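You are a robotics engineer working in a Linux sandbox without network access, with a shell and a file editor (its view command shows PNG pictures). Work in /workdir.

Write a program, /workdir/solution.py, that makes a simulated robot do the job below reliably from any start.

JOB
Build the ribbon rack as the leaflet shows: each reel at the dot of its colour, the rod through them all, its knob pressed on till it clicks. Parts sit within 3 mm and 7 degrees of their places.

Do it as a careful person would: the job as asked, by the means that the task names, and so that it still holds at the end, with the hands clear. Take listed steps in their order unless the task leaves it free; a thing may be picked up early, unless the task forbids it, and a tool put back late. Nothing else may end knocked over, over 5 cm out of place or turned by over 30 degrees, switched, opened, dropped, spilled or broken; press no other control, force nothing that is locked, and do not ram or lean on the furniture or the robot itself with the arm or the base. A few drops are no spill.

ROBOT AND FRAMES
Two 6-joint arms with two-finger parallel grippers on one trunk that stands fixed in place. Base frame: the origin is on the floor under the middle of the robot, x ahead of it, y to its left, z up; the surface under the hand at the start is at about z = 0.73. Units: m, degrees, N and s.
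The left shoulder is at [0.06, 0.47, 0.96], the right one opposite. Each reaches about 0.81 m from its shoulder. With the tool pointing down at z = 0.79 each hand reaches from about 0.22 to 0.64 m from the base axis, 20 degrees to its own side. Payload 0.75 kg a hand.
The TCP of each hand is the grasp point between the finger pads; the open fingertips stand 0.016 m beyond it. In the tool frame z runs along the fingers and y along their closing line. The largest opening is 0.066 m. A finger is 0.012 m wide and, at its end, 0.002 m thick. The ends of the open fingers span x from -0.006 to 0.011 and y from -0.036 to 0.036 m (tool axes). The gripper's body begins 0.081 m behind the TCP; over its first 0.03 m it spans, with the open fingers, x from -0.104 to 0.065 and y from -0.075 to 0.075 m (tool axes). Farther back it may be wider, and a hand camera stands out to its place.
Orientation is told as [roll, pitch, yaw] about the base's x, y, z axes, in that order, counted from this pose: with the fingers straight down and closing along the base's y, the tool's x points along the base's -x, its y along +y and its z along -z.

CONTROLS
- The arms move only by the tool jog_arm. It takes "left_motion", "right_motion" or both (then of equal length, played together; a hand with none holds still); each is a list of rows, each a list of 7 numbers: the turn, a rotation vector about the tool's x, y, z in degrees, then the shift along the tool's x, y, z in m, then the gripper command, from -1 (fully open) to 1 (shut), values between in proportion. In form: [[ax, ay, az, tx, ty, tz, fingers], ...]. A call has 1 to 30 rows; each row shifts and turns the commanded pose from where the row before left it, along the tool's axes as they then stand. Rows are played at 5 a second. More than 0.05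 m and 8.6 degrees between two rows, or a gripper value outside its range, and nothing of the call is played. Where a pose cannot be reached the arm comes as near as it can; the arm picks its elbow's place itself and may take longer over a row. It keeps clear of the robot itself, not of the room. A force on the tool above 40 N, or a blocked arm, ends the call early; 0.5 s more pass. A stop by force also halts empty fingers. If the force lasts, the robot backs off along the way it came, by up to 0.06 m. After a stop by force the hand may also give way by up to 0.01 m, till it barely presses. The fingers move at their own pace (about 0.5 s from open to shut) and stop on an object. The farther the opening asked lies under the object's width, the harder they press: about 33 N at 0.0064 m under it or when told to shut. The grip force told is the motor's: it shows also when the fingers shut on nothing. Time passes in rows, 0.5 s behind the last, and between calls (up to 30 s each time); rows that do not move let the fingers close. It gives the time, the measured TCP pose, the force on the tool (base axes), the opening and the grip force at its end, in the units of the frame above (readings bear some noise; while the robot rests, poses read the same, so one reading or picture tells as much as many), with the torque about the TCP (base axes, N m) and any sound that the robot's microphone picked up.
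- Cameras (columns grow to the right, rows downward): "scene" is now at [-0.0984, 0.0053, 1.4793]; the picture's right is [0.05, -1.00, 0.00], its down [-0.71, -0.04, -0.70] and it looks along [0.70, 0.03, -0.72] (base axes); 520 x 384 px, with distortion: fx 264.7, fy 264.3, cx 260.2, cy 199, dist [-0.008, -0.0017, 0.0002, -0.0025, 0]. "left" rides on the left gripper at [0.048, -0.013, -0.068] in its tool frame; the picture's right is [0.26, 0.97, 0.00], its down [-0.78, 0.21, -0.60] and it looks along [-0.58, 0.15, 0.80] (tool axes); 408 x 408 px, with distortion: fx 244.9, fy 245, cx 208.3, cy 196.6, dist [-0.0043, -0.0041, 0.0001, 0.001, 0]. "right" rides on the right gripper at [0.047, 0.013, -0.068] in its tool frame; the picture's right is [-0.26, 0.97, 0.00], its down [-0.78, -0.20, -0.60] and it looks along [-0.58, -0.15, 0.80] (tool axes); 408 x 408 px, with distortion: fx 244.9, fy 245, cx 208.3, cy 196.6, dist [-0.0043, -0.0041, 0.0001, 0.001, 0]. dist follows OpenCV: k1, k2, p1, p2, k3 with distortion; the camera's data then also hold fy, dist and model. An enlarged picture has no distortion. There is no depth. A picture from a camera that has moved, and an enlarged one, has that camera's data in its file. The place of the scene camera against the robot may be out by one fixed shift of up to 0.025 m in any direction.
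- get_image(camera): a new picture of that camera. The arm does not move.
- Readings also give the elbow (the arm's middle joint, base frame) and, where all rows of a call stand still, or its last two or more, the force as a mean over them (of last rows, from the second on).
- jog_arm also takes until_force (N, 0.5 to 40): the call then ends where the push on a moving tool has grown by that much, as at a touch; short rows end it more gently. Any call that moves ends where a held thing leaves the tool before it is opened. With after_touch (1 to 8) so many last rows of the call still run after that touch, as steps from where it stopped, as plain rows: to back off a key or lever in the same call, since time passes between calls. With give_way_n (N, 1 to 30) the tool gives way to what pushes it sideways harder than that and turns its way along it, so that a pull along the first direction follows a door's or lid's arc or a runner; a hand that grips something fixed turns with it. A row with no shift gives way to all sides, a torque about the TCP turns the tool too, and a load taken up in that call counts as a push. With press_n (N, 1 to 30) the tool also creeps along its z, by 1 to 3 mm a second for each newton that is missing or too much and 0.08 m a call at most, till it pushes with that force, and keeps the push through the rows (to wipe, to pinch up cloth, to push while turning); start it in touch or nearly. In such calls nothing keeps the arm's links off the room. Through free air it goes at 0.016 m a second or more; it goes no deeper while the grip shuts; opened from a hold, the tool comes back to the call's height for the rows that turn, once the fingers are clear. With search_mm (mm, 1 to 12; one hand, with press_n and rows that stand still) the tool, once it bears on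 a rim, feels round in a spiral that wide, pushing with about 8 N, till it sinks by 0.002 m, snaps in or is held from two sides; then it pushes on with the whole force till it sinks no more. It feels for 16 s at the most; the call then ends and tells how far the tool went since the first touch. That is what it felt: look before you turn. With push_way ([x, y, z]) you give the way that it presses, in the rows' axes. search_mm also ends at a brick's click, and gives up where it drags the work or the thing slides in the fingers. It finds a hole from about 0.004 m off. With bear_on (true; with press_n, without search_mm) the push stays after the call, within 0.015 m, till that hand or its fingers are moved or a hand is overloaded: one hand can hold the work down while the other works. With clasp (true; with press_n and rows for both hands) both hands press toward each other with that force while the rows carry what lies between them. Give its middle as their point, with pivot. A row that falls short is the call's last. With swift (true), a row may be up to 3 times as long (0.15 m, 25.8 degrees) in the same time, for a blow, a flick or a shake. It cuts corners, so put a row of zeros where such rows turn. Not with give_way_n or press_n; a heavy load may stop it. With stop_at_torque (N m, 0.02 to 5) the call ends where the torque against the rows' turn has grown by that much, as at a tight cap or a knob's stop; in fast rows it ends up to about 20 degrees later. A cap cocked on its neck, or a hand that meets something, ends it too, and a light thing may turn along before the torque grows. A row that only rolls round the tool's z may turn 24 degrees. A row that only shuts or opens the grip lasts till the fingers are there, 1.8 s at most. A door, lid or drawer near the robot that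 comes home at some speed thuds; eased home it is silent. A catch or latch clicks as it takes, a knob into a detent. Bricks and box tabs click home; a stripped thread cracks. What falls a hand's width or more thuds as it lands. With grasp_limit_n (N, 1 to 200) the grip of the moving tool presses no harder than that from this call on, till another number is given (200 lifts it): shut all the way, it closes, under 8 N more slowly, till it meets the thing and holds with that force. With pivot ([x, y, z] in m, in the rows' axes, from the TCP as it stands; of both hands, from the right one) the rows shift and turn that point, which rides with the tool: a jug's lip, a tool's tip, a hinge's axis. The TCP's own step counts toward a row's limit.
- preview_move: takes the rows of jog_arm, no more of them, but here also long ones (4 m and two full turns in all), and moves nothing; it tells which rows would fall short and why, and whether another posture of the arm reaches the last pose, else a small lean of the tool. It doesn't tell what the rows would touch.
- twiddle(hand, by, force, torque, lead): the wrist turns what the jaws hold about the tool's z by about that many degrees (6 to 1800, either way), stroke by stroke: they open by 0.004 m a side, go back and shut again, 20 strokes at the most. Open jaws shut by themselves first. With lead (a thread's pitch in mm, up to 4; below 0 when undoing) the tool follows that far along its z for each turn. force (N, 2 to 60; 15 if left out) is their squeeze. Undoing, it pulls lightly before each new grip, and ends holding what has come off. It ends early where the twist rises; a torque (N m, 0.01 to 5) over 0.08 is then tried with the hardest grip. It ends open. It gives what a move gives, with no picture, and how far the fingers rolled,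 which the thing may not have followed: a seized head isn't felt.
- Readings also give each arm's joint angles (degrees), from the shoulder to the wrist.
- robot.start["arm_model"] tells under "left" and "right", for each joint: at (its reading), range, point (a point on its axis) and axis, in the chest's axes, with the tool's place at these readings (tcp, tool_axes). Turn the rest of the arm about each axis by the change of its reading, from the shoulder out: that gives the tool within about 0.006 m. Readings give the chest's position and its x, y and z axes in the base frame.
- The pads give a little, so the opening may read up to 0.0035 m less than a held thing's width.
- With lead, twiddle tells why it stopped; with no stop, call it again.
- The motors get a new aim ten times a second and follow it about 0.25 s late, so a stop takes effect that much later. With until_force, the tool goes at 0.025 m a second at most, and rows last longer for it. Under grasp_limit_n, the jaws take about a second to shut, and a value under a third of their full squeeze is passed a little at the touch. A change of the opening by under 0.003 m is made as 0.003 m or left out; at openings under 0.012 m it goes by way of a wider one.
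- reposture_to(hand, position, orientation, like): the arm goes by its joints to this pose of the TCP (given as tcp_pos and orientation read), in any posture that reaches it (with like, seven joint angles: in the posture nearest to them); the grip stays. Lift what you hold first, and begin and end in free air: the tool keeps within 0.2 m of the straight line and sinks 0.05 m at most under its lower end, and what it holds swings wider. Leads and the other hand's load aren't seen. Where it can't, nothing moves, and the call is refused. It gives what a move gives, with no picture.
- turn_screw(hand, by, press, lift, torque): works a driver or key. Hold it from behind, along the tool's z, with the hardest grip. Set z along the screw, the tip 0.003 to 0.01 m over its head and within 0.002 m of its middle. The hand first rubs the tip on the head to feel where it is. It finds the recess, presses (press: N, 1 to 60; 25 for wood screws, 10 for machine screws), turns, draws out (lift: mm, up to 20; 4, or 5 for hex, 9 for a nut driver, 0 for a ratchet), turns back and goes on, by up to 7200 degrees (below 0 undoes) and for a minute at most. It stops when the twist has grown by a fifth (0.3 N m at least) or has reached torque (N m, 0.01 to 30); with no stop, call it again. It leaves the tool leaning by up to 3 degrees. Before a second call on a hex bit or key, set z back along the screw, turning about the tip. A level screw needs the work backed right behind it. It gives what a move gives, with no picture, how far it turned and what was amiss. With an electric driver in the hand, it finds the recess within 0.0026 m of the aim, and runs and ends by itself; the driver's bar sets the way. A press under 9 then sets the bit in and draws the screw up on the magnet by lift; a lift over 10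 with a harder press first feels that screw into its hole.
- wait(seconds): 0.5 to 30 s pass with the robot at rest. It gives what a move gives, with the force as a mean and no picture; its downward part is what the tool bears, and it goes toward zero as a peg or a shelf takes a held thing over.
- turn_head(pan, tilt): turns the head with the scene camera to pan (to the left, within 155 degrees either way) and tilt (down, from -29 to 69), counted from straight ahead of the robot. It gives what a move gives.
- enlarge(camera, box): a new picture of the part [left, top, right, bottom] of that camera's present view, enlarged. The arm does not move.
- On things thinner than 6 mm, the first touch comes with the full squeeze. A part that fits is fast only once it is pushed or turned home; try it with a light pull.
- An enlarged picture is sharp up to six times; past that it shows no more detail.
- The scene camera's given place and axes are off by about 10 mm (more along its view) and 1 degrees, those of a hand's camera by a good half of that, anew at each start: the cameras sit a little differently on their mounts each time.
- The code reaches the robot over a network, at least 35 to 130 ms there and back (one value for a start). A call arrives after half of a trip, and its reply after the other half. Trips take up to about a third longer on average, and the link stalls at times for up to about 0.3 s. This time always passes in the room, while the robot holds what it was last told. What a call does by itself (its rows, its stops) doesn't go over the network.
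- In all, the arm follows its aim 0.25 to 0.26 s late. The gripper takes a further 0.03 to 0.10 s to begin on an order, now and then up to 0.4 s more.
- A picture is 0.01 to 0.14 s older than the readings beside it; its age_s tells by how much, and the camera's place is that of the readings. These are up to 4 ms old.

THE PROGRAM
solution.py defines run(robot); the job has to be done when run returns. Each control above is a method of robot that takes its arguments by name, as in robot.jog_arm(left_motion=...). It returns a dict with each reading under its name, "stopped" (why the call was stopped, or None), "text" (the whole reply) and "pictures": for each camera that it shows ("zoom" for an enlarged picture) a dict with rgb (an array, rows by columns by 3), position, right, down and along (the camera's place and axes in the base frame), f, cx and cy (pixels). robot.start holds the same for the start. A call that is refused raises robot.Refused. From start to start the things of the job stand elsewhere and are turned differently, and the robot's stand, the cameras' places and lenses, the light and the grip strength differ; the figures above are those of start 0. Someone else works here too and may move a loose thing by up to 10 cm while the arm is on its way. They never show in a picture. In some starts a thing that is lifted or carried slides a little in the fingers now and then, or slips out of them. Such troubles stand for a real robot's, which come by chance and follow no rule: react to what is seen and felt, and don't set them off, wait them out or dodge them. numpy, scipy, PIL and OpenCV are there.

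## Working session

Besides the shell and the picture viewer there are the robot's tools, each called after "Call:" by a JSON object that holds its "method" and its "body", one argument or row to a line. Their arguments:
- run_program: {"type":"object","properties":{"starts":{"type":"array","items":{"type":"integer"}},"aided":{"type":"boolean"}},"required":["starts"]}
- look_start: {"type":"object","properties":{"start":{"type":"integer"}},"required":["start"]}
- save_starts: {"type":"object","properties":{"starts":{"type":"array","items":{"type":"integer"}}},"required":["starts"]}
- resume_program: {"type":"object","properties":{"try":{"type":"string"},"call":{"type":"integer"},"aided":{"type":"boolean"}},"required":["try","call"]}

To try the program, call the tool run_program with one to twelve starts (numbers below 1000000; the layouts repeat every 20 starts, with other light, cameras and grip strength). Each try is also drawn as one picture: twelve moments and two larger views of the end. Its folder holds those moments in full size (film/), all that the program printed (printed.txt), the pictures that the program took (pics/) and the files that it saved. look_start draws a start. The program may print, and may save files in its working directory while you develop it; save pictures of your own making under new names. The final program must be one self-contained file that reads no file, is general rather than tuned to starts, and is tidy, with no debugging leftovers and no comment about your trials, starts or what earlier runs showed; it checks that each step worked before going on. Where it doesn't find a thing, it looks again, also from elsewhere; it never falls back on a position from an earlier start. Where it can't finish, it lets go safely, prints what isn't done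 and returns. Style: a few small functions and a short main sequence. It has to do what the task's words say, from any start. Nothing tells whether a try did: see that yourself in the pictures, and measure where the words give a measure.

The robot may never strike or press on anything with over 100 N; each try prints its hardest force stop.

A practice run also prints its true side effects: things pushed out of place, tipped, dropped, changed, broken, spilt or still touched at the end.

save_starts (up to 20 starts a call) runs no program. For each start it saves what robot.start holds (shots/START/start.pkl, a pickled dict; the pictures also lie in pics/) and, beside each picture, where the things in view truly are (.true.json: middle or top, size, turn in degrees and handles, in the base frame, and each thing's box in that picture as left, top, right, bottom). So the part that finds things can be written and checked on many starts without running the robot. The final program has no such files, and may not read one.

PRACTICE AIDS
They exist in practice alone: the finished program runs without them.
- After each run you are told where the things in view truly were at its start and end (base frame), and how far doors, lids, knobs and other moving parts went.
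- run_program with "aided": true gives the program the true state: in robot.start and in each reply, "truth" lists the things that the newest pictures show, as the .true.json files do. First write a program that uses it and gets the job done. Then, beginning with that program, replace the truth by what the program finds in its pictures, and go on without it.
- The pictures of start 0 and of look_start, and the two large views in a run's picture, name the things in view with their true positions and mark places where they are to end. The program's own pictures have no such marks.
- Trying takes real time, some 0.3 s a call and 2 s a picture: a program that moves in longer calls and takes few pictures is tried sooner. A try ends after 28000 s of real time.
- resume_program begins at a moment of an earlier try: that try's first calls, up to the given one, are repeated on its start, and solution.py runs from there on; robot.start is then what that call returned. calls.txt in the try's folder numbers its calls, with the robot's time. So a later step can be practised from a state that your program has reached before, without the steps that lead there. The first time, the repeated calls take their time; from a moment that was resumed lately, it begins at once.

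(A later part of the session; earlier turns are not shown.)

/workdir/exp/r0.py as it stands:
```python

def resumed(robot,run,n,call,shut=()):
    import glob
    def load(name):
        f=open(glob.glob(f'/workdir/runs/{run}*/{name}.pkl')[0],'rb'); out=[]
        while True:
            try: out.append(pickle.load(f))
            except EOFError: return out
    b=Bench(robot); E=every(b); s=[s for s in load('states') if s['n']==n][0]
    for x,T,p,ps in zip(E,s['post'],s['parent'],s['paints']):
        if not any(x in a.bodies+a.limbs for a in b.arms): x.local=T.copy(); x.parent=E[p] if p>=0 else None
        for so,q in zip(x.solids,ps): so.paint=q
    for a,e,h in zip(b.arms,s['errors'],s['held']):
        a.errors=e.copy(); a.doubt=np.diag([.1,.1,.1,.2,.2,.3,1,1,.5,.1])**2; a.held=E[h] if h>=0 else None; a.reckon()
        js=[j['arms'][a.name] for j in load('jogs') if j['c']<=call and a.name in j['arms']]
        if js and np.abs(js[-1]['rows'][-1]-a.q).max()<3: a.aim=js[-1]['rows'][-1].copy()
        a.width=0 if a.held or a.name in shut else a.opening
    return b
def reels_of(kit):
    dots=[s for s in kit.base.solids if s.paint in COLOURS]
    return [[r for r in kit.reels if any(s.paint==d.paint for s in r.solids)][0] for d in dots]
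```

```bash
cd /workdir; grep -H '^!!' runs/057*/log.txt | cut -c10-120 | grep -v start238; echo; grep -v '^  s' runs/057_start238/log.txt | grep -n '' | grep -v ':grasp' | cut -c1-170 | sed -n '9,100p'
```

```text
start232/log.txt:!! put c374 693s Missing divider
start232/log.txt:!! locate_part c418 1014s Stuck the divider was not found
start232/log.txt:!! locate_part c462 1366s Stuck the divider was not found
start232/log.txt:!! locate_part c504 1693s Stuck the divider was not found
start232/log.txt:!! locate_part c548 1931s Stuck the divider was not found
start232/log.txt:!! work c548 1931s Stuck the divider was not found
start241/log.txt:!! put c136 258s Missing end
start241/log.txt:!! put c387 705s Missing divider

9:plan c38 86s end cost 8.2 right tilt 35 across 6 at [-6.9  0.0 44.7] -> base [ 0.0  0.0 20.0  0.0  0.0  0.0]
11:put c75 160s [('end', array([ 0.4, -0.1, -0.4, -0.4,  0.0, -0.3]))] base [55.2  0.1  0.0]
12:plan c75 160s end cost 3.9 left tilt 42 across 6 at [-8.6  0.0 43.8] -> base [  0.0 102.0  20.0   0.0   0.0   0.0]
14:put c105 219s [('end', array([ 0.2,  0.2, -0.0,  0.1, -0.0, -0.0]))] base [55.1  0.4 -0.1]
15:plan c105 219s end cost 4.4 right tilt 19 across 6 at [-2.8  0.0 46.0] -> base [   0.0 -102.0   20.0    0.0    0.0    0.0]
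17:put c143 289s [('end', array([ 0.4,  0.1, -0.2, -0.4,  0.1, -0.3]))] base [54.9  0.0  0.1]
18:plan c143 289s divider cost 8.3 right tilt 50 across 6 at [-10.5   0.0  42.4] -> base [ 0.0  0.0 20.0  0.0  0.0  0.0]
20:put c172 342s [('divider', array([ 0.2,  0.5, -0.2,  0.6,  0.0, -0.1]))] base [55.1 -0.1  0.1]
21:plan c172 343s divider cost 4.0 left tilt 42 across 6 at [-8.6  0.0 43.8] -> base [ 0.0 68.0 20.0  0.0  0.0  0.0]
23:put c206 403s [('divider', array([ 0.2, -0.3, -0.1, -0.1,  0.1,  0.2]))] base [54.5  0.9 -0.0]
24:plan c206 403s divider cost 5.7 right tilt 50 across 6 at [-10.5   0.0  42.4] -> base [ 0.0 34.0 20.0  0.0  0.0  0.0]
26:put c242 471s [('divider', array([-0.2,  0.1, -0.2,  0.1, -0.1,  0.1]))] base [55.0  0.4  0.2]
27:plan c242 472s divider cost 5.5 right tilt 50 across 6 at [-10.5   0.0  42.4] -> base [ 0.0  0.0 20.0  0.0  0.0  0.0]
29:put c275 527s [('divider', array([ 0.3,  0.6, -0.2,  0.1, -0.0,  0.1]))] base [54.8  0.3  0.2]
30:plan c275 527s divider cost 4.7 right tilt 19 across 6 at [-2.8  0.0 46.0] -> base [  0.0 -34.0  20.0   0.0   0.0   0.0]
32:put c308 586s [('divider', array([ 0.3,  0.5, -0.2,  0.3,  0.0,  0.0]))] base [54.7  0.2  0.2]
33:plan c308 586s divider cost 4.2 right tilt 10 across 6 at [-0.0  0.0 46.2] -> base [  0.0 -68.0  20.0   0.0   0.0   0.0]
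35:put c348 646s [('divider', array([ 0.3,  0.4, -0.2,  0.3, -0.1, -0.2]))] base [54.8  0.3  0.1]
36:plan c348 647s reel cost 6.7 left tilt 32 across 54 at [0.0 6.6 5.3] -> base [  0.0 -85.0  60.0   0.0   0.0   0.0]
38:put c389 711s [('reel', array([ 0.4, -0.4, -0.2, -0.1,  0.4,  0.0]))] base [54.7  0.4  0.1]
39:plan c389 712s reel cost 5.0 left tilt 24 across 54 at [-0.0 -0.7  8.4] -> base [  0.0 -51.0  60.0   0.0   0.0   0.0]
41:put c427 776s [('reel', array([-0.7,  0.9, -0.4,  0.2, -0.1,  0.1]))] base [54.9  0.7  0.1]
42:plan c427 778s reel cost 3.7 left tilt 24 across 54 at [-0.0 -0.7  8.4] -> base [  0.0 -17.0  60.0   0.0   0.0   0.0]
44:put c471 846s [('reel', array([-0.8, -1.2,  0.6, -0.7, -0.1,  0.5]))] base [55.0  0.9  0.1]
45:plan c471 849s reel cost 3.2 left tilt 15 across 54 at [0.0 0.5 8.5] -> base [ 0.0 17.0 60.0  0.0  0.0  0.0]
47:put c511 922s [('reel', array([-0.0, -0.1, -0.3,  0.1, -0.6,  0.0]))] base [54.8  0.9  0.1]
48:plan c511 924s reel cost 3.0 left tilt 15 across 54 at [0.0 0.5 8.5] -> base [ 0.0 51.0 60.0  0.0  0.0  0.0]
50:put c552 990s [('reel', array([ 0.4, -1.3, -0.0,  0.1, -0.4,  0.0]))] base [54.9  0.6  0.1]
51:plan c552 990s reel cost 2.6 left tilt 15 across 54 at [0.0 0.5 8.5] -> base [ 0.0 85.0 60.0  0.0  0.0  0.0]
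53:put c593 1056s [('reel', array([ 0.5,  0.2, -0.1, -0.3, -0.1, -0.1]))] base [54.9  0.6  0.1]
54:inspect c601 1068s ok
55:work c601 1068s ok
56:plan c601 1069s rod cost 2.8 right tilt 25 across 22 at [  -0.0 -116.3    9.3] -> base [ 0.0 -1.0 59.0  0.0  0.0  0.0]
58:!! put c727 1694s Missing base
59:find_base c732 1714s True [67.8 86.0  7.7]
60:put c752 1754s [('rod', array([ 1.1,  0.7, -3.0,  0.9,  0.8, -1.9]))] base [67.8 85.6  7.7]
61:set_aside c752 1754s ok
62:locate_part c765 1787s rod mat [  17.1 -179.1    8.4   -3.9 -134.2    1.2] world middle [ 451.4 -175.7  747.4]
63:plan c765 1788s rod cost 3.9 right tilt 25 across 22 at [  -0.0 -116.3    9.3] -> base [ 0.0 -1.0 59.0  0.0  0.0  0.0]
65:put c834 1957s [('rod', array([ 0.4,  2.2,  1.1,  0.5, -0.2,  0.5]))] base [67.9 85.8  7.7]
66:inspect c842 1966s ok
67:work c842 1966s ok
68:plan c842 1966s knob cost 4.3 left tilt 40 across 22 at [-0.0  7.2 11.8] -> base [  0.0 116.0  59.0   0.0   0.0   0.0]
70:!! grasp c864 2000s Missing base
71:!! put c865 2002s Missing base
72:find_base c872 2018s True [67.8 86.1  7.7]
73:put c892 2055s [('knob', array([-0.8,  0.2, -0.5, -0.1,  0.3,  0.0]))] base [68.2 86.3  8.0]
74:set_aside c892 2055s ok
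75:locate_part c905 2081s knob mat [ 24.2 345.6  11.1  40.2 101.6 102.1] world middle [455.7 349.0 750.1]
76:plan c905 2081s knob cost 2.3 left tilt 45 across 22 at [-0.0  8.2 11.2] -> base [  0.0 116.0  59.0   0.0   0.0   0.0]
78:!! grasp c930 2122s Missing base
79:!! put c931 2124s Missing base
80:find_base c938 2140s True [67.9 86.1  7.6]
81:put c958 2177s [('knob', array([ 0.5,  0.3, -0.1, -0.4,  0.1,  0.1]))] base [68.3 86.0  8.0]
82:set_aside c958 2177s ok
83:locate_part c971 2202s knob mat [ 25.6 345.1  11.1  87.0  26.5  27.2] world middle [457.0 348.6 750.1]
84:plan c971 2202s knob cost 2.3 left tilt 45 across 22 at [-0.0  8.2 11.2] -> base [  0.0 116.0  59.0   0.0   0.0   0.0]
86:!! grasp c994 2240s Missing base
87:!! put c995 2242s Missing base
88:find_base c1002 2258s True [67.9 86.1  7.6]
89:put c1022 2296s [('knob', array([ 0.3,  0.2,  1.7, -0.2, -0.1,  0.1]))] base [68.4 85.8  8.0]
90:set_aside c1022 2296s ok
91:locate_part c1035 2324s knob mat [ 25.4 343.3  11.1  58.9  82.5  83.0] world middle [456.8 346.8 750.1]
92:plan c1035 2324s knob cost 2.6 left tilt 54 across 22 at [-0.0 10.0  9.8] -> base [  0.0 116.0  59.0   0.0   0.0   0.0]
94:!! grasp c1056 2362s Missing base
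95:!! put c1057 2364s Missing base
96:find_base c1064 2382s True [67.9 86.2  7.6]
97:put c1082 2407s [('knob', array([ 1.1, -0.0,  0.8,  0.8, -0.2,  0.0]))] base [68.1 86.2  7.6]
98:set_aside c1082 2407s ok
99:locate_part c1095 2432s knob mat [-103.9  274.1   11.1   79.7  -50.2  -50.0] world middle [327.9 276.9 750.0]
100:plan c1095 2432s knob cost 2.8 left tilt 54 across 22 at [-0.0 10.0  9.8] -> base [  0.0 116.0  59.0   0.0   0.0   0.0]
102:!! grasp c1116 2476s Missing base
103:!! put c1117 2478s Missing base
104:find_base c1125 2500s True [67.9 86.1  7.6]
105:put c1143 2527s [('knob', array([ 0.7, -0.0,  0.3,  0.2, -0.1, -0.3]))] base [68.1 86.3  7.7]
106:set_aside c1143 2527s ok
107:locate_part c1156 2554s knob mat [-104.2  274.6   11.1   63.3  -78.0  -78.0] world middle [327.6 277.4 750.0]
108:plan c1156 2554s knob cost 3.2 left tilt 54 across 22 at [-0.0 10.0  9.8] -> base [  0.0 116.0  59.0   0.0   0.0   0.0]
111:   both c1195 [-2.5, 16.1, 1.3] [4.2, -13.4, 1.7] None None
112:   both c1196 [-1.4, 2.0, 1.6] [0.8, -0.5, 0.1] None None
113:put c1202 2671s [('knob', array([-1.0,  3.1, -0.2, -0.0, -0.1, -0.0]))] base [68.5 86.5  8.0]
114:   both c1221 [-1.4, 18.7, 1.4] [3.9, -19.0, 0.8] None None
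115:   both c1222 [-1.0, 1.9, 0.3] [-1.0, -2.9, 1.3] None None
116:   TEXT 1245 heard: snap | stopped in row 5 (right hand): the arm was blocked (hand on something outside); the commanded pose is now the measured one
117:   both c1245 [-0.8, 1.2, 0.8] [-0.8, -1.8, 0.9] snap stopped in row 5 (right hand): the arm was blocked (hand on something outside); the commanded pose is now the me
118:   both c1246 [-0.3, 0.9, 1.1] [-2.2, -1.9, 0.9] None None
119:press_home c1250 2762s ok base [ -1.3 121.9  58.8  -0.4  -0.0   0.3]
120:plan c1250 2762s rail cost 5.4 left tilt 14 across 12 at [  -0.0 -105.9   14.0] -> base [50.0  0.0 48.0  0.0  0.0  0.0]
122:!! put c1299 2846s Missing rail
123:!! locate_part c1345 3065s Stuck the rail was not found
124:!! locate_part c1387 3288s Stuck the rail was not found
125:!! locate_part c1431 3501s Stuck the rail was not found
```

```bash
cd /workdir && awk '/^plan c601/,/^put c752/' runs/057_start238/log.txt | cut -c1-175 | head -64
```

```text
plan c601 1069s rod cost 2.8 right tilt 25 across 22 at [  -0.0 -116.3    9.3] -> base [ 0.0 -1.0 59.0  0.0  0.0  0.0]
  s138 c604 approach l 0.92 | hand 0.7/0.2 | base 0.0/0.1 (0.98 172)
  s139 c605 approach r 0.74 | hand 1.6/0.2 | rod 0.8/0.2 (0.99 79) | base 0.4/0.0 (0.91 160)
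  s140 c607 straddle r 0.75 | hand 0.6/0.1 | rod 0.5/0.2 (0.94 68) | base 0.2/0.0 (0.91 95)
grasp c612 1084s rod open 20.6 grip err [-0.5 -0.8  0.5 -0.0  0.1 -0.5]
  s141 c613 take r 0.72 | hand 0.4/0.1 | rod 0.9/0.3 (0.71 55) | base 0.4/0.1 (1.00 52)
  s142 c619 attempt r 0.92 | hand 1.4/0.2 | grasp 0.7/0.3 (0.70 305) | base 0.2/0.0 (0.95 98) miss [  -2.4 -258.8   16.5    1.0    0.1    0.1]
  s143 c621 thread_rod l 0.89 | hand 0.6/0.3
  s144 c625 thread_rod r 0.91 | hand 0.4/0.1 | grasp 0.3/0.3 (0.81 377) | base 0.2/0.0 (0.98 301) miss [  -0.4 -234.2    3.5    0.5   -0.1    0.1]
  s145 c631 thread_rod r 0.91 | hand 0.2/0.0 | grasp 0.1/0.2 (0.78 367) | base 0.0/0.0 (0.97 326) miss [   1.9 -228.3    3.3    0.4   -0.4   -0.4]
  s146 c635 thread_rod r 0.79 | hand 0.2/0.0 | grasp 0.2/0.9 (0.78 365) | base 0.1/0.0 (0.96 354) miss [   2.8 -220.4    3.2    1.0    0.1   -0.6]
  s147 c639 thread_rod r 0.65 | hand 0.5/0.2 | grasp 0.6/2.2 (0.74 419) | base 14.8/0.8 (0.51 306) miss [   0.4 -214.9    3.2    1.8    0.3   -1.8]
  s148 c643 thread_rod r 0.69 | hand 0.4/0.1 | grasp 0.7/2.8 (0.74 421) | base 16.3/0.6 (0.93 300) miss [   1.3 -213.5    5.4    2.7    0.3   -1.5]
  s149 c647 thread_rod r 0.61 | hand 0.1/0.1 | grasp 1.8/9.6 (0.71 451) | base 0.2/0.1 (0.94 379) miss [   4.1 -192.5   23.4    9.6    0.0   -1.4]
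  s150 c651 thread_rod r 0.64 | hand 0.2/0.1 | grasp 1.4/8.1 (0.72 481) | base 0.0/0.0 (0.90 365) miss [   2.0 -195.7   19.2    8.6   -0.5   -0.9]
  s151 c657 thread_rod r 0.63 | hand 0.4/0.0 | grasp 1.7/9.4 (0.73 462) | base 0.0/0.0 (0.89 393) miss [   0.0 -195.2   18.1    9.3    0.1   -0.1]
  s152 c661 thread_rod r 0.63 | hand 0.6/0.1 | grasp 1.7/10.9 (0.72 440) | base 0.0/0.0 (0.92 364) miss [  -0.0 -194.4   17.3    9.9    0.4    1.1]
  s153 c665 thread_rod r 0.65 | hand 0.3/0.2 | grasp 1.3/8.7 (0.71 443) | base 0.0/0.0 (0.92 343) miss [  -0.0 -196.7   19.1    9.0   -0.4    0.4]
  s154 c671 thread_rod r 0.62 | hand 0.3/0.1 | grasp 2.0/9.2 (0.60 332) | base 0.0/0.0 (0.90 314) miss [   0.8 -193.0   20.2    9.2   -0.1    0.6]
  s155 c675 thread_rod r 0.56 | hand 0.6/0.1 | grasp 0.4/0.4 (0.29 253) | base 0.1/0.0 (0.90 315) miss [   9.9 -189.9   13.5    1.0   -0.1    0.0]
  s156 c679 thread_rod r 0.65 | hand 0.2/0.1 | grasp 5.6/6.6 (0.64 242) | base 0.1/0.0 (0.90 281) miss [   2.4 -205.5   20.5    7.6   -2.0   -0.4]
  s157 c685 thread_rod r 0.68 | hand 0.5/0.2 | grasp 0.1/0.8 (0.65 201) | base 0.2/0.0 (0.82 268) miss [  10.9 -201.0   11.1    0.6   -1.8   -2.3]
  s158 c689 thread_rod r 0.67 | hand 0.5/0.1 | grasp 0.2/0.1 (0.69 203) | base 0.2/0.0 (0.83 283) miss [  10.8 -199.0   11.2   -0.3   -0.2   -1.6]
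  s159 c696 attempt r 0.81 | hand 1.2/0.3 | grasp 1.2/2.3 (0.31 215) | base 4.4/0.6 (0.84 98) miss [ -10.5 -233.7   17.0    1.7    1.1    3.3]
  s160 c698 thread_rod l 0.69 | hand 0.9/0.3
  s161 c702 thread_rod r 0.60 | hand 0.5/0.4 | grasp 0.3/1.2 (0.32 226) | base 0.4/0.3 (0.70 258) miss [  -6.4 -253.5  -21.6   -4.3    3.5   -0.4]
  s162 c708 thread_rod r 0.64 | hand 0.4/0.2 | grasp 0.7/3.5 (0.57 240) | base 0.1/0.1 (0.73 274) miss [  -3.7 -244.4  -18.8   -5.5    1.5    0.2]
  s163 c712 thread_rod r 0.64 | hand 0.2/0.1 | grasp 0.8/5.5 (0.57 284) | base 6.2/0.3 (0.59 286) miss [  -3.1 -245.5  -19.5   -7.5    1.4    0.0]
  s164 c716 thread_rod r 0.64 | hand 0.7/0.3 | grasp 12.1/7.0 (0.52 370) | base 0.0/0.0 (0.59 277) miss [  -4.0 -258.3  -17.3   -8.1    0.0    0.7]
  s165 c722 thread_rod r 0.69 | hand 0.5/0.1 | grasp 12.9/8.6 (0.54 435) | base 15.4/1.2 (0.73 236) miss [  -5.5 -270.6  -13.5   -8.9   -0.8   -0.1]
  s166 c726 thread_rod r 0.53 | hand 0.4/0.1 | grasp 12.6/8.6 (0.63 445) | base 0.4/0.3 (0.02 308) miss [   9.1 -222.2  -14.4   -9.4    1.0   -2.9]
!! put c727 1694s Missing base
find_base c732 1714s True [67.8 86.0  7.7]
  s167 c739 attempt r 0.77 | hand 0.7/0.2 | grasp 1.1/0.6 (0.25 415) | base 0.1/0.0 (0.73 22) miss [ 2.9 -1.2 46.0 -0.2 -0.0 -0.6]
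  s168 c742 lower_on_mat r 0.72 | hand 0.5/0.2 | grasp 1.0/1.7 (0.40 297) | base 0.1/0.0 (0.86 7) miss [ 2.6  1.3 16.8  1.2  0.5 -0.9]
  s169 c748 lower_on_mat r 0.74 | hand 0.4/0.1 | grasp 2.5/1.6 (0.53 328) | base 0.3/0.1 (0.94 36) miss [ 2.3  0.3 -0.7  0.5  0.9 -1.5]
  s170 c752 put r 0.78 | hand 0.4/0.2 | rod 2.6/0.6 (0.68 363) | base 0.2/0.1 (0.97 87)
put c752 1754s [('rod', array([ 1.1,  0.7, -3.0,  0.9,  0.8, -1.9]))] base [67.8 85.6  7.7]
```

```bash
cd /workdir && ls && wc -l src/*.py && cat d.sh build.sh r.sh
```

```text
Cr.pkl
F.json
P.json
__pycache__
build.sh
calib.py
calib2.py
calib3.py
cams.pkl
d.sh
dev.py
drop.sh
drops.pkl
e1.pkl
ed.py
ends.py
exp
kin0.py
mats.pkl
mont.py
pics
r.sh
runs
search_cases.pkl
shots
solution.py
src
src_v1
src_v2
src_v3
src_v4
src_v5
src_v6
src_v7
src_v8
start0
stitch.py
sum.sh
t1.py
t10.py
t11.py
t12.py
t13.py
t14.py
t15.py
t16.py
t17.py
t18.py
t19.py
t2.py
t20.py
t21.py
t22.py
t23.py
t24.py
t25.py
t26.py
t27.py
t28.py
t29.py
t3.py
t30.py
t31.py
t32.py
t33.py
t34.py
t35.py
t36.py
t37.py
t38.py
t39.py
t4.py
t40.py
t41.py
t42.py
t43.py
t44.py
t45.py
t46.py
t47.py
t48.py
t49.py
t5.py
t50.py
t51.py
t52.py
t53.py
t54.py
t55.py
t56.py
t57.old
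t57.out
t57.py
t58.py
t59.py
t6.py
t60.py
t61.py
t62.py
t63.py
t64.py
t65.py
t66.py
t67.py
t68.py
t69.out
t69.py
t7.py
t8.py
t9.py
x.sh
xlib.py
  101 src/a_head.py
  140 src/b_shapes.py
  202 src/c_kit.py
  281 src/d_vision.py
  241 src/e_arm.py
  200 src/f_eyes.py
  115 src/g_plan.py
  435 src/h_moves.py
  161 src/z_main.py
 1876 total
#!/bin/sh
cd /workdir; cat ${1:-src/z_main.py} exp/debug.py > /tmp/t.py; ./build.sh /tmp/t.py
#!/bin/sh
# usage: build.sh [tail file]  (default: src/z_main.py)
cd /workdir; cat src/[a-y]_*.py ${1:-src/z_main.py} > solution.py; python3 -m py_compile solution.py
#!/bin/sh
cd /workdir; cat src/z_main.py exp/r0.py exp/$1.py > /tmp/u.py; ./d.sh /tmp/u.py
```

```bash
cd /workdir && cat src/h_moves.py
```

```text
# ---------------------------------------------------------------- moving the hands

def travel(bench, arm, T):
    """Moves the hand to T, or as near as it reaches."""
    T = arm.within_reach(T)
    for _ in range(3):
        if max(apart(arm.hand.local, T)) > 14:
            arm.follow(clear_path(bench, arm, T))
    if max(apart(arm.hand.local, T)) > 25:
        raise Stuck(f'the {arm.name} hand is held up')


def travel_both(bench, targets):
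    """Moves each hand to its target; the one that withdraws farther to its own side goes first."""
    for arm in sorted(targets, key=lambda arm: (arm.hand.local - targets[arm])[1, 3] * arm.side):
        travel(bench, arm, targets[arm])


def beside(bench, arm, y):
    """A post for the idle hand on its own side, with its camera on the place y along the base."""
    return bench.kit.base.world @ post((-10, y + arm.side * 215, 135), -arm.side * 90, 20)


def lift(arm, height):
    arm.glide(raised(arm.hand.local, 16), 4)
    arm.glide(arm.within_reach(raised(arm.hand.local, height - 16)), 10)


def rise(bench):
    """Takes both hands straight up till they are above everything on the mat."""
    for arm in bench.arms:
        arm.width = 0 if arm.held else max(arm.width, 20)
        if arm.hand.local[2, 3] < MAT_HEIGHT + 110:
            lift(arm, MAT_HEIGHT + 130 - arm.hand.local[2, 3])
        arm.width = 0 if arm.held else FULL_OPENING


def step_aside(bench, x=-40, y=300):
    mat = bench.kit.mat.world
    travel_both(bench, {arm: mat @ post((x, arm.side * y, 170), -arm.side * 40, 20) for arm in bench.arms})


def hand_on(part, way, short=0):
    """The hand's pose at its grip on the part, or this far short of it."""
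    return backed(part.world @ way.turn @ way.grip.pose, short)


def approach(bench, part, way):
    """Brings the hand over the part, while the other hand, if empty, goes to watch the place it is meant for."""
    arm, idle, base = way.arm, way.arm.mate, bench.kit.base
    arm.width = min(way.grip.opening + 20, FULL_OPENING)
    targets = {arm: raised(hand_on(part, way, 35), 30)}
    if not idle.held:
        ys = [(inverse(base.world) @ T)[1, 3] for T in (targets[arm], way.place.world)]
        idle.width, targets[idle] = FULL_OPENING, beside(bench, idle, max(ys, key=lambda y: y * idle.side))
    travel_both(bench, targets)
    if not idle.held:
        bench.check(idle, {base: SLIDING})
    bench.check(arm, {part: RESTING, base: SLIDING})


def straddle(bench, part, way):
    """Leads the open fingers down on both sides of the part; draws back and returns False if they don't get there."""
    arm, others = way.arm, bench.surroundings()
    widths = min(way.grip.opening + 10, FULL_OPENING), way.grip.opening
    arm.width = max(widths, key=lambda width: round(hand_bulks(width)[0].gap(hand_on(part, way), others, 4)))
    for _ in range(3):
        arm.glide(hand_on(part, way, 28), 10)
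        bench.check(arm, {part: RESTING, bench.kit.base: SLIDING})
        arm.settle(hand_on(part, way, 26), 1.5)
        arm.glide(hand_on(part, way, 12), 6)
        arm.settle(hand_on(part, way, 11), 2.2, 2)
        arm.glide(hand_on(part, way), 6)
        if arm.settle(hand_on(part, way), 1.2, 3) < 3.5:
            return True
    arm.setbacks.append(hand_on(part, way))
    arm.glide(hand_on(part, way, 32), 6)
    return False


def grasp(bench, part, way):
    """Closes the hand on the part; raises Missing unless something of its width is between the fingers."""
    approach(bench, part, way)
    if not straddle(bench, part, way):
        raise Missing(part)
    way.arm.set_fingers(0)
    way.arm.way = way
    if abs(way.arm.opening - way.grip.across) > 3.5:
        let_go(way.arm)
        raise Missing(part)


def take(bench, part, way):
    grasp(bench, part, way)
    bench.look(way.arm, {part: RESTING, bench.kit.base: SLIDING})
    way.arm.held, way.arm.grasp.local = part, np.eye(4)
    part.last_place = Place(part.parent, part.local)
    part.ride_on(way.arm.grasp)


def let_go(arm):
    arm.held = None
    arm.set_fingers(arm.way.grip.opening)
    arm.glide(backed(arm.hand.local, 32), 6)


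@contextmanager
def holding(bench, thing, way):
    """Holds a thing that stays on what it rests on."""
    grasp(bench, thing, way)
    try:
        yield
    finally:
        let_go(way.arm)


# ---------------------------------------------------------------- fitting the parts

class Delivery:
    """A held part on its way to a place, which it enters from a vantage along that vantage's longest axis."""

    def __init__(self, bench, arm, place):
        self.bench, self.arm, self.place, self.part, self.base = bench, arm, place, arm.held, bench.kit.base
        self.lower, self.vantage = LOWERING[self.part.name if place.parent is self.base else 'mat']
        self.axis = np.abs(self.vantage) == np.abs(self.vantage).max()
        self.axes = place.local[:3, :3] if place.parent is self.base else np.eye(3)
        poses = place.world @ self.part.turns @ arm.hand.within(self.part)
        cost, k = stance(arm, poses, arm.way.grip.opening, bench.surroundings(self.part))
        if cost == np.inf:
            k = np.argmin([sum(apart(T, arm.way.landing)) for T in poses])
        self.part.local = self.part.local @ inverse(self.part.turns[k])

    def hand(self, at=(0, 0, 0), offset=np.eye(4)):
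        """The hand's pose that holds the part this far from its place."""
        part = self.place.parent.world @ pose(self.axes @ at) @ self.place.local @ offset
        return part @ self.arm.hand.within(self.part)

    def miss(self, point=(0, 0, 0)):
        """How far a point of the part is from its place."""
        return carry(self.part.within(self.place.parent) - self.place.local, point) @ self.axes

    def look(self, point=(0, 0, 20), *overhead):
        """Looks with the hand, with the other hand at a point of the part, and with the head at any further ones."""
        sights = [(self.arm.mate.camera, point)] + [(self.bench.head, at) for at in overhead]
        closely = [(camera, carry(self.part.world, at), 140) for camera, at in sights]
        return self.bench.check(self.arm, {self.arm.grasp: IN_HAND, self.base: SLIDING}, closely)

    def set_down(self, depth):
        """Lowers the part onto its seat, and a little more if the joints have stuck short of it."""
        self.arm.glide(self.hand((0, 0, -depth)), 3)
        if self.miss()[2] > 1:
            self.arm.glide(self.hand((0, 0, -depth - 1)), 3)

    def seated(self, within):
        self.look()
        return self.part.sits(self.place, within, 6)

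    def force(self, *along_place):
        return self.place.world[:3, :3] @ along_place

    def back_off(self):
        self.arm.glide(self.hand(self.axis * self.vantage), 5)

    def attempt(self):
        """Tries once to bring the part into its place; draws it back if that fails."""
        travel(self.bench, self.arm, self.hand(self.vantage))
        done = False
        try:
            self.look(*[(0, 0, 20)] * 2)
            done = self.lower(self)
        finally:
            if not done:
                self.back_off()
        return done


def lower_on_mat(job):
    job.arm.glide(job.hand((0, 0, 14)), 8)
    job.look()
    job.arm.settle(job.hand((0, 0, 7)), 1.0, 3)
    job.set_down(2)
    job.look()
    return job.part.sits(job.place, 5, 5)


def lower_plate(job):
    """Dips one lower corner into the slot, draws it to the slot's corner and stands the plate up."""
    arm, s = job.arm, job.arm.side

    def at(x, y, z, lean, tip):
        corner = turned(X, -s * lean) @ turned(Y, -tip) @ pose((22, -3 * s, 0))
        return job.hand((x - 22.3, s * (3.3 - y), BASE_TOP - SLOT_FLOOR + z), corner)

    arm.glide(at(3, 1.5, 10, 7, 7), 8)
    job.look()
    arm.settle(at(3, 1.5, 2.5, 7, 7))
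    stations = [((3, 1.5, -1, 7, 7), (0, 0, -2.2), 3), ((2, -0.5, -2.5, 7, 7), (0, 2.2, -2.2), 4),
                ((0, 0, -5, 3, 6), (-3, 1.5, -3), 4), ((0, 0, -6, 0, 0), (-3, 1.5, -4.5), 5),
                ((0.3, 0.3, -12, 0, 0), (0, 0, -6), 5), ((0.3, 0.3, -12, 0, 0), (0, 0, -3), 2)]
    arm.press([(at(*p), job.force(f[0], s * f[1], f[2]), n) for p, f, n in stations], job.part.world[:3, 3])
    return job.seated(2.2)


def lower_reel(job):
    """Feeds the reel down between two plates into its cradle, where it centres itself."""
    arm = job.arm
    arm.glide(job.hand((0, 0, 50)), 8)
    job.look((0, 0, 0))
    for _ in range(3):
        arm.settle(job.hand((0, 0, 45)), 0.7)
        arm.glide(job.hand((0, 0, 34)), 4)
        if job.miss()[2] > 38 and abs(job.miss()[1]) < 1.5:
            arm.glide(job.hand((0, 0, 34)), 4)
        if job.miss()[2] < 38:
            arm.glide(job.hand((0, 0, 12)), 5)
            job.look((0, 0, 0))
            job.set_down(0.5)
            break
    return job.seated(3.5)


def lower_rail(job):
    """Lowers the rail onto its pins, and rubs it about on their tips if they miss the holes."""
    arm, (near, far) = job.arm, np.outer((102, -102), job.arm.side * Y)
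    arm.glide(job.hand((0, 0, 22)), 8)
    job.look(far, near, far)
    arm.settle(job.hand((0, 0, 15)), 0.7)
    job.look(far, near, far)
    arm.settle(job.hand((0, 0, 14)), 0.7, 3)
    arm.glide(job.hand((0, 0, 5)), 3)
    for stroke in ((0, 4), (0, -4)), ((2.5, -3), (2.5, 3)), ((-2.5, 3), (-2.5, -3)):
        if job.miss()[2] > 7.5:
            stations = [job.hand((x, y, 7)) for x, y in stroke] + [job.hand((0, 0, 5))]
            arm.press([(T, job.force(0, 0, -1), 3) for T in stations], job.part.world[:3, 3])
    if job.miss()[2] < 8.5:
        job.set_down(1)
    job.look(far, near, far)
    return (np.abs([job.miss(near), job.miss(far)]) < (4.5, 4.5, 8)).all()


def thread_rod(job):
    """Leads the tip through one plate after the other, and tries again a little aside where it meets one."""
    bench, arm, watcher, s = job.bench, job.arm, job.arm.mate, job.arm.side
    for k in range(7):
        touch, middle = slot_y(k) - 2 - ROD_TIP, (0, 90 - 25 * k, 0)
        if k in (0, 2):
            overhead = job.base.world @ post((15, 10 * s, 170), 90 * s, 5)
            travel(bench, watcher, beside(bench, watcher, 30 * s) if k else overhead)
            bench.look(watcher)
        for x, z in ((0, 0), (0, 0), (0, 2), (0, -2), (2, 0), (-2, 0)):
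            if k == 0 or job.miss()[1] > touch - 8:
                arm.glide(job.hand((x, touch - 10, z + 1.5)), 5)
                job.look(middle, middle)
                arm.settle(job.hand((x, touch - 4, z + 1.5)), 1.0, 3)
                job.look(middle, middle)
            arm.glide(job.hand((x, touch + 9, z + 1.5)), 3)
            job.look(middle, middle)
            if job.miss()[1] > touch + 5:
                break
        else:
            return False
    arm.glide(job.hand((0, 1, 1)), 3)
    job.look()
    return job.miss()[1] > -3


def squeeze(arm, force, point):
    """Pushes briefly with this force, against the other hand; returns whether something was heard to snap home."""
    rests = {a: a.aim for a in (arm, arm.mate)}
    bends = {arm: arm.bend(force, point), arm.mate: arm.mate.bend(-force, point)}
    replies = [jog({a: rests[a] + np.outer((0.25, 0.5, 0.75, 1, 1), bends[a]) for a in rests}, swift=True),
               jog({a: np.linspace(a.aim, rests[a], 6)[1:] for a in rests})]
    return any(sound in str(reply.get('heard')) for reply in replies for sound in ('snap', 'click'))


def slip_on_knob(job):
    """Slips the knob over the rod's tip as far as it goes lightly, while the other hand holds the rod's head."""
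    arm, backer, knob, rod, mouth = job.arm, job.arm.mate, job.part, job.bench.kit.rod, (0, -10, 0)

    def along(body):
        return body.within(rod)[1, 3]

    with holding(job.bench, rod, on_the_spot(job.bench, rod, BACKING_GRIPS)):
        pinched = along(backer.hand)
        backer.press([(backer.hand.local, job.force(0, 4, 0), 5)], backer.hand.local[:3, 3])
        backer.glide(backer.hand.local)
        home = along(backer.hand)
        if home > pinched + 5.5:
            return False
        arm.glide(job.hand((0, 24, 0)), 8)
        job.look(mouth, mouth)
        arm.settle(job.hand((0, 19, 0.7)), 1.0, 12)
        arm.glide(job.hand((-2 * arm.side, 1, 1.5)), 2)
        job.look(mouth, mouth)
        if along(knob) + home - along(backer.hand) > ROD_TIP + 4:
            arm.glide(job.hand((0, 24, 0)), 4)
            return False
        knob.clicked = squeeze(arm, job.force(0, -14, 0), knob.world[:3, 3])
    return True


def press_home(bench):
    """Sets shut fingertips on the rod's head and on the knob and presses them together, ever harder till it clicks."""
    base, rod, knob = bench.kit.base, bench.kit.rod, bench.kit.knob
    ways = {rod: on_the_spot(bench, rod, HEAD_PUSHES), knob: on_the_spot(bench, knob, KNOB_PUSHES)}
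    travel_both(bench, {way.arm: hand_on(part, way, 30) for part, way in ways.items()})
    for push in 20, 27, 33, 38, 43, 48:
        for part, way in ways.items():
            bench.check(way.arm, {base: SLIDING, knob: RESTING}, [(bench.head, knob.world[:3, 3], 140)])
            way.arm.set_fingers(0)
            way.arm.settle(hand_on(part, way, 6))
            way.arm.glide(hand_on(part, way), 2)
        knob.clicked = squeeze(ways[knob].arm, -push * rod.world[:3, 1], knob.world[:3, 3])
        for part, way in ways.items():
            way.arm.glide(hand_on(part, way, 30), 6)
            way.arm.set_fingers(40)
        if knob.clicked:
            return
    raise Stuck('the knob would not click')


LOWERING = {'end': (lower_plate, (0, 0, 70)), 'divider': (lower_plate, (0, 0, 70)), 'reel': (lower_reel, (0, 0, 68)),
            'rail': (lower_rail, (0, 0, 55)), 'rod': (thread_rod, (0, -262, 15)), 'knob': (slip_on_knob, (0, 40, 20)),
            'mat': (lower_on_mat, (0, 0, 45))}


def put(bench, arm, place):
    """Carries the held part to the place, lets go of it once it sits there and sees that it stays."""
    job = Delivery(bench, arm, place)
    if np.abs(job.miss()[~job.axis]).max() < 4 and job.part.sits(place, np.inf, 10):
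        job.back_off()
    else:
        lift(arm, 45)
    if not any(job.attempt() for _ in range(4)):
        raise Stuck(f'the {job.part.name} would not go into its place')
    job.part.ride_on(place.parent)
    let_go(arm)
    bench.check(arm, {job.part: RESTING, job.base: SLIDING}, [(arm.mate.camera, job.part.world[:3, 3], 140)])


def set_aside(bench, arm):
    """Puts the held part down on the free place of the mat that the hand reaches best, or else where it was."""
    part, others = arm.held, bench.surroundings(arm.held)
    places = clearings(bench, part)
    costs = [stance(arm, place.world @ part.turns @ arm.hand.within(part), arm.way.grip.opening, others)[0]
             + place.cost + apart(place.world, part.world)[0] / 200 for place in places]
    place = places[np.argmin(costs)] if min(costs, default=np.inf) < np.inf else part.last_place
    y = place.within(bench.kit.base)[1, 3]
    travel(bench, arm.mate, beside(bench, arm.mate, max(0, y, key=lambda y: y * arm.mate.side)))
    put(bench, arm, place)


def leave(bench, arm):
    """Lowers the held part straight onto whatever is under it and lets go."""
    load, others, T = Bulk(arm.bodies + [arm.held], arm.hand.local), bench.surroundings(arm.held), arm.hand.local
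    while load.gap(T, others) > 1 and T[2, 3] > MAT_HEIGHT:
        T = raised(T, -2)
    arm.glide(T, 4)
    let_go(arm)


def draw_base(bench):
    """Draws the base by one of its wedges to where both hands reach all of it well."""
    base = bench.kit.base
    for leeway in (1.3, 1, 1, 1):
        x, y, _, _, _, yaw = twist(base.local)
        if (np.abs([x - 56, y, yaw]) < leeway * np.array([14, 25, 6])).all():
            return
        goal = Place(bench.kit.mat, pose((54, np.clip(y, -12, 12), 0)))
        dx, dy, _, _, _, turn = twist(goal.within(base))
        drag = 6 * unit(np.array([dx, dy, np.radians(turn) * 75])) * (1, 1, 75)
        grips = [grip((-19, y, 36.5), 0, 0, t, (22, 32), abs(drag[2] + 19 * drag[1] + y * drag[0]) / 60)
                 for y in slot_y(np.arange(6) + 0.5) for t in (20, 30, 40, 48)]
        way = first_leg(bench, base, goal, (), grips)
        if way.cost == np.inf:
            return
        with holding(bench, base, way):
            force = base.world[:3, :3] @ np.r_[drag[:2], 0]
            start, end = way.arm.hand.local, goal.world @ way.arm.hand.within(base)
            way.arm.press([(start, force, 3), (end, force, 18), (end, 0 * force, 3)], start[:3, 3])
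            base.local = goal.local
        locate_base(bench)


# ---------------------------------------------------------------- finding what has gone astray

def locate_base(bench):
    for x, y in ((-40, 300), (-100, 380), (30, 400)):
        step_aside(bench, x, y)
        if bench.find_base():
            return
    raise Stuck('the base was not found')


def locate_part(bench, part):
    """Looks for a part with all three cameras, from one side after the other, till they agree on its pose."""
    part.ride_on(bench.kit.mat)
    skin, sightings, poses = part.skin(), [], part.world[None]
    point = np.r_[carry(part.world, part.middle)[:2], MAT_HEIGHT + 20]
    rounds = (0, (170, 170), 0.6), (20, (70, 230), 0.55), (-20, (230, 70), 0.5), (0, (170, 170), 0.3)
    cameras = bench.head, bench.left.camera, bench.right.camera
    for swing, distances, enough in rounds:
        spot = np.clip(point, (270, -400, 0), (560, 400, MAT_HEIGHT + 60))
        headings = [np.degrees(np.arctan2(spot[1] - 470 * arm.side, spot[0] - 60)) + swing for arm in bench.arms]
        travel_both(bench, {arm: pose(spot, heading * Z) @ post((-distance, 0, 140), 0, 10)
                            for arm, heading, distance in zip(bench.arms, headings, distances)})
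        bench.look(bench.right)
        for width in (1000, part.size + 90):
            bench.look(bench.left, {}, [(camera, point, width) for camera in cameras])
            sightings = sightings[-9:] + [Sighting(view, bench.bodies) for view in bench.views[1:]]
            poses = likely_poses(part, skin, sightings, poses)
            point = carry(poses[0], part.middle)
        if best_fit(bench, part, skin, sightings, poses) > enough:
            if (np.abs(carry(part.within(bench.kit.base), part.middle)[:2]) < (62, 125)).all():
                part.ride_on(bench.kit.base)
            return
    raise Stuck(f'the {part.name} was not found')


def recover(bench):
    """Finds all that is lost. A part that is still held is put down and then sought anew."""
    if bench.lost:
        rise(bench)
    if bench.kit.base in bench.lost:
        bench.lost.remove(bench.kit.base)
        locate_base(bench)
    for part in list(bench.lost):
        locate_part(bench, part)
        bench.lost.remove(part)
    for arm in bench.arms:
        if part := arm.held:
            set_aside(bench, arm)
            raise Missing(part)
```

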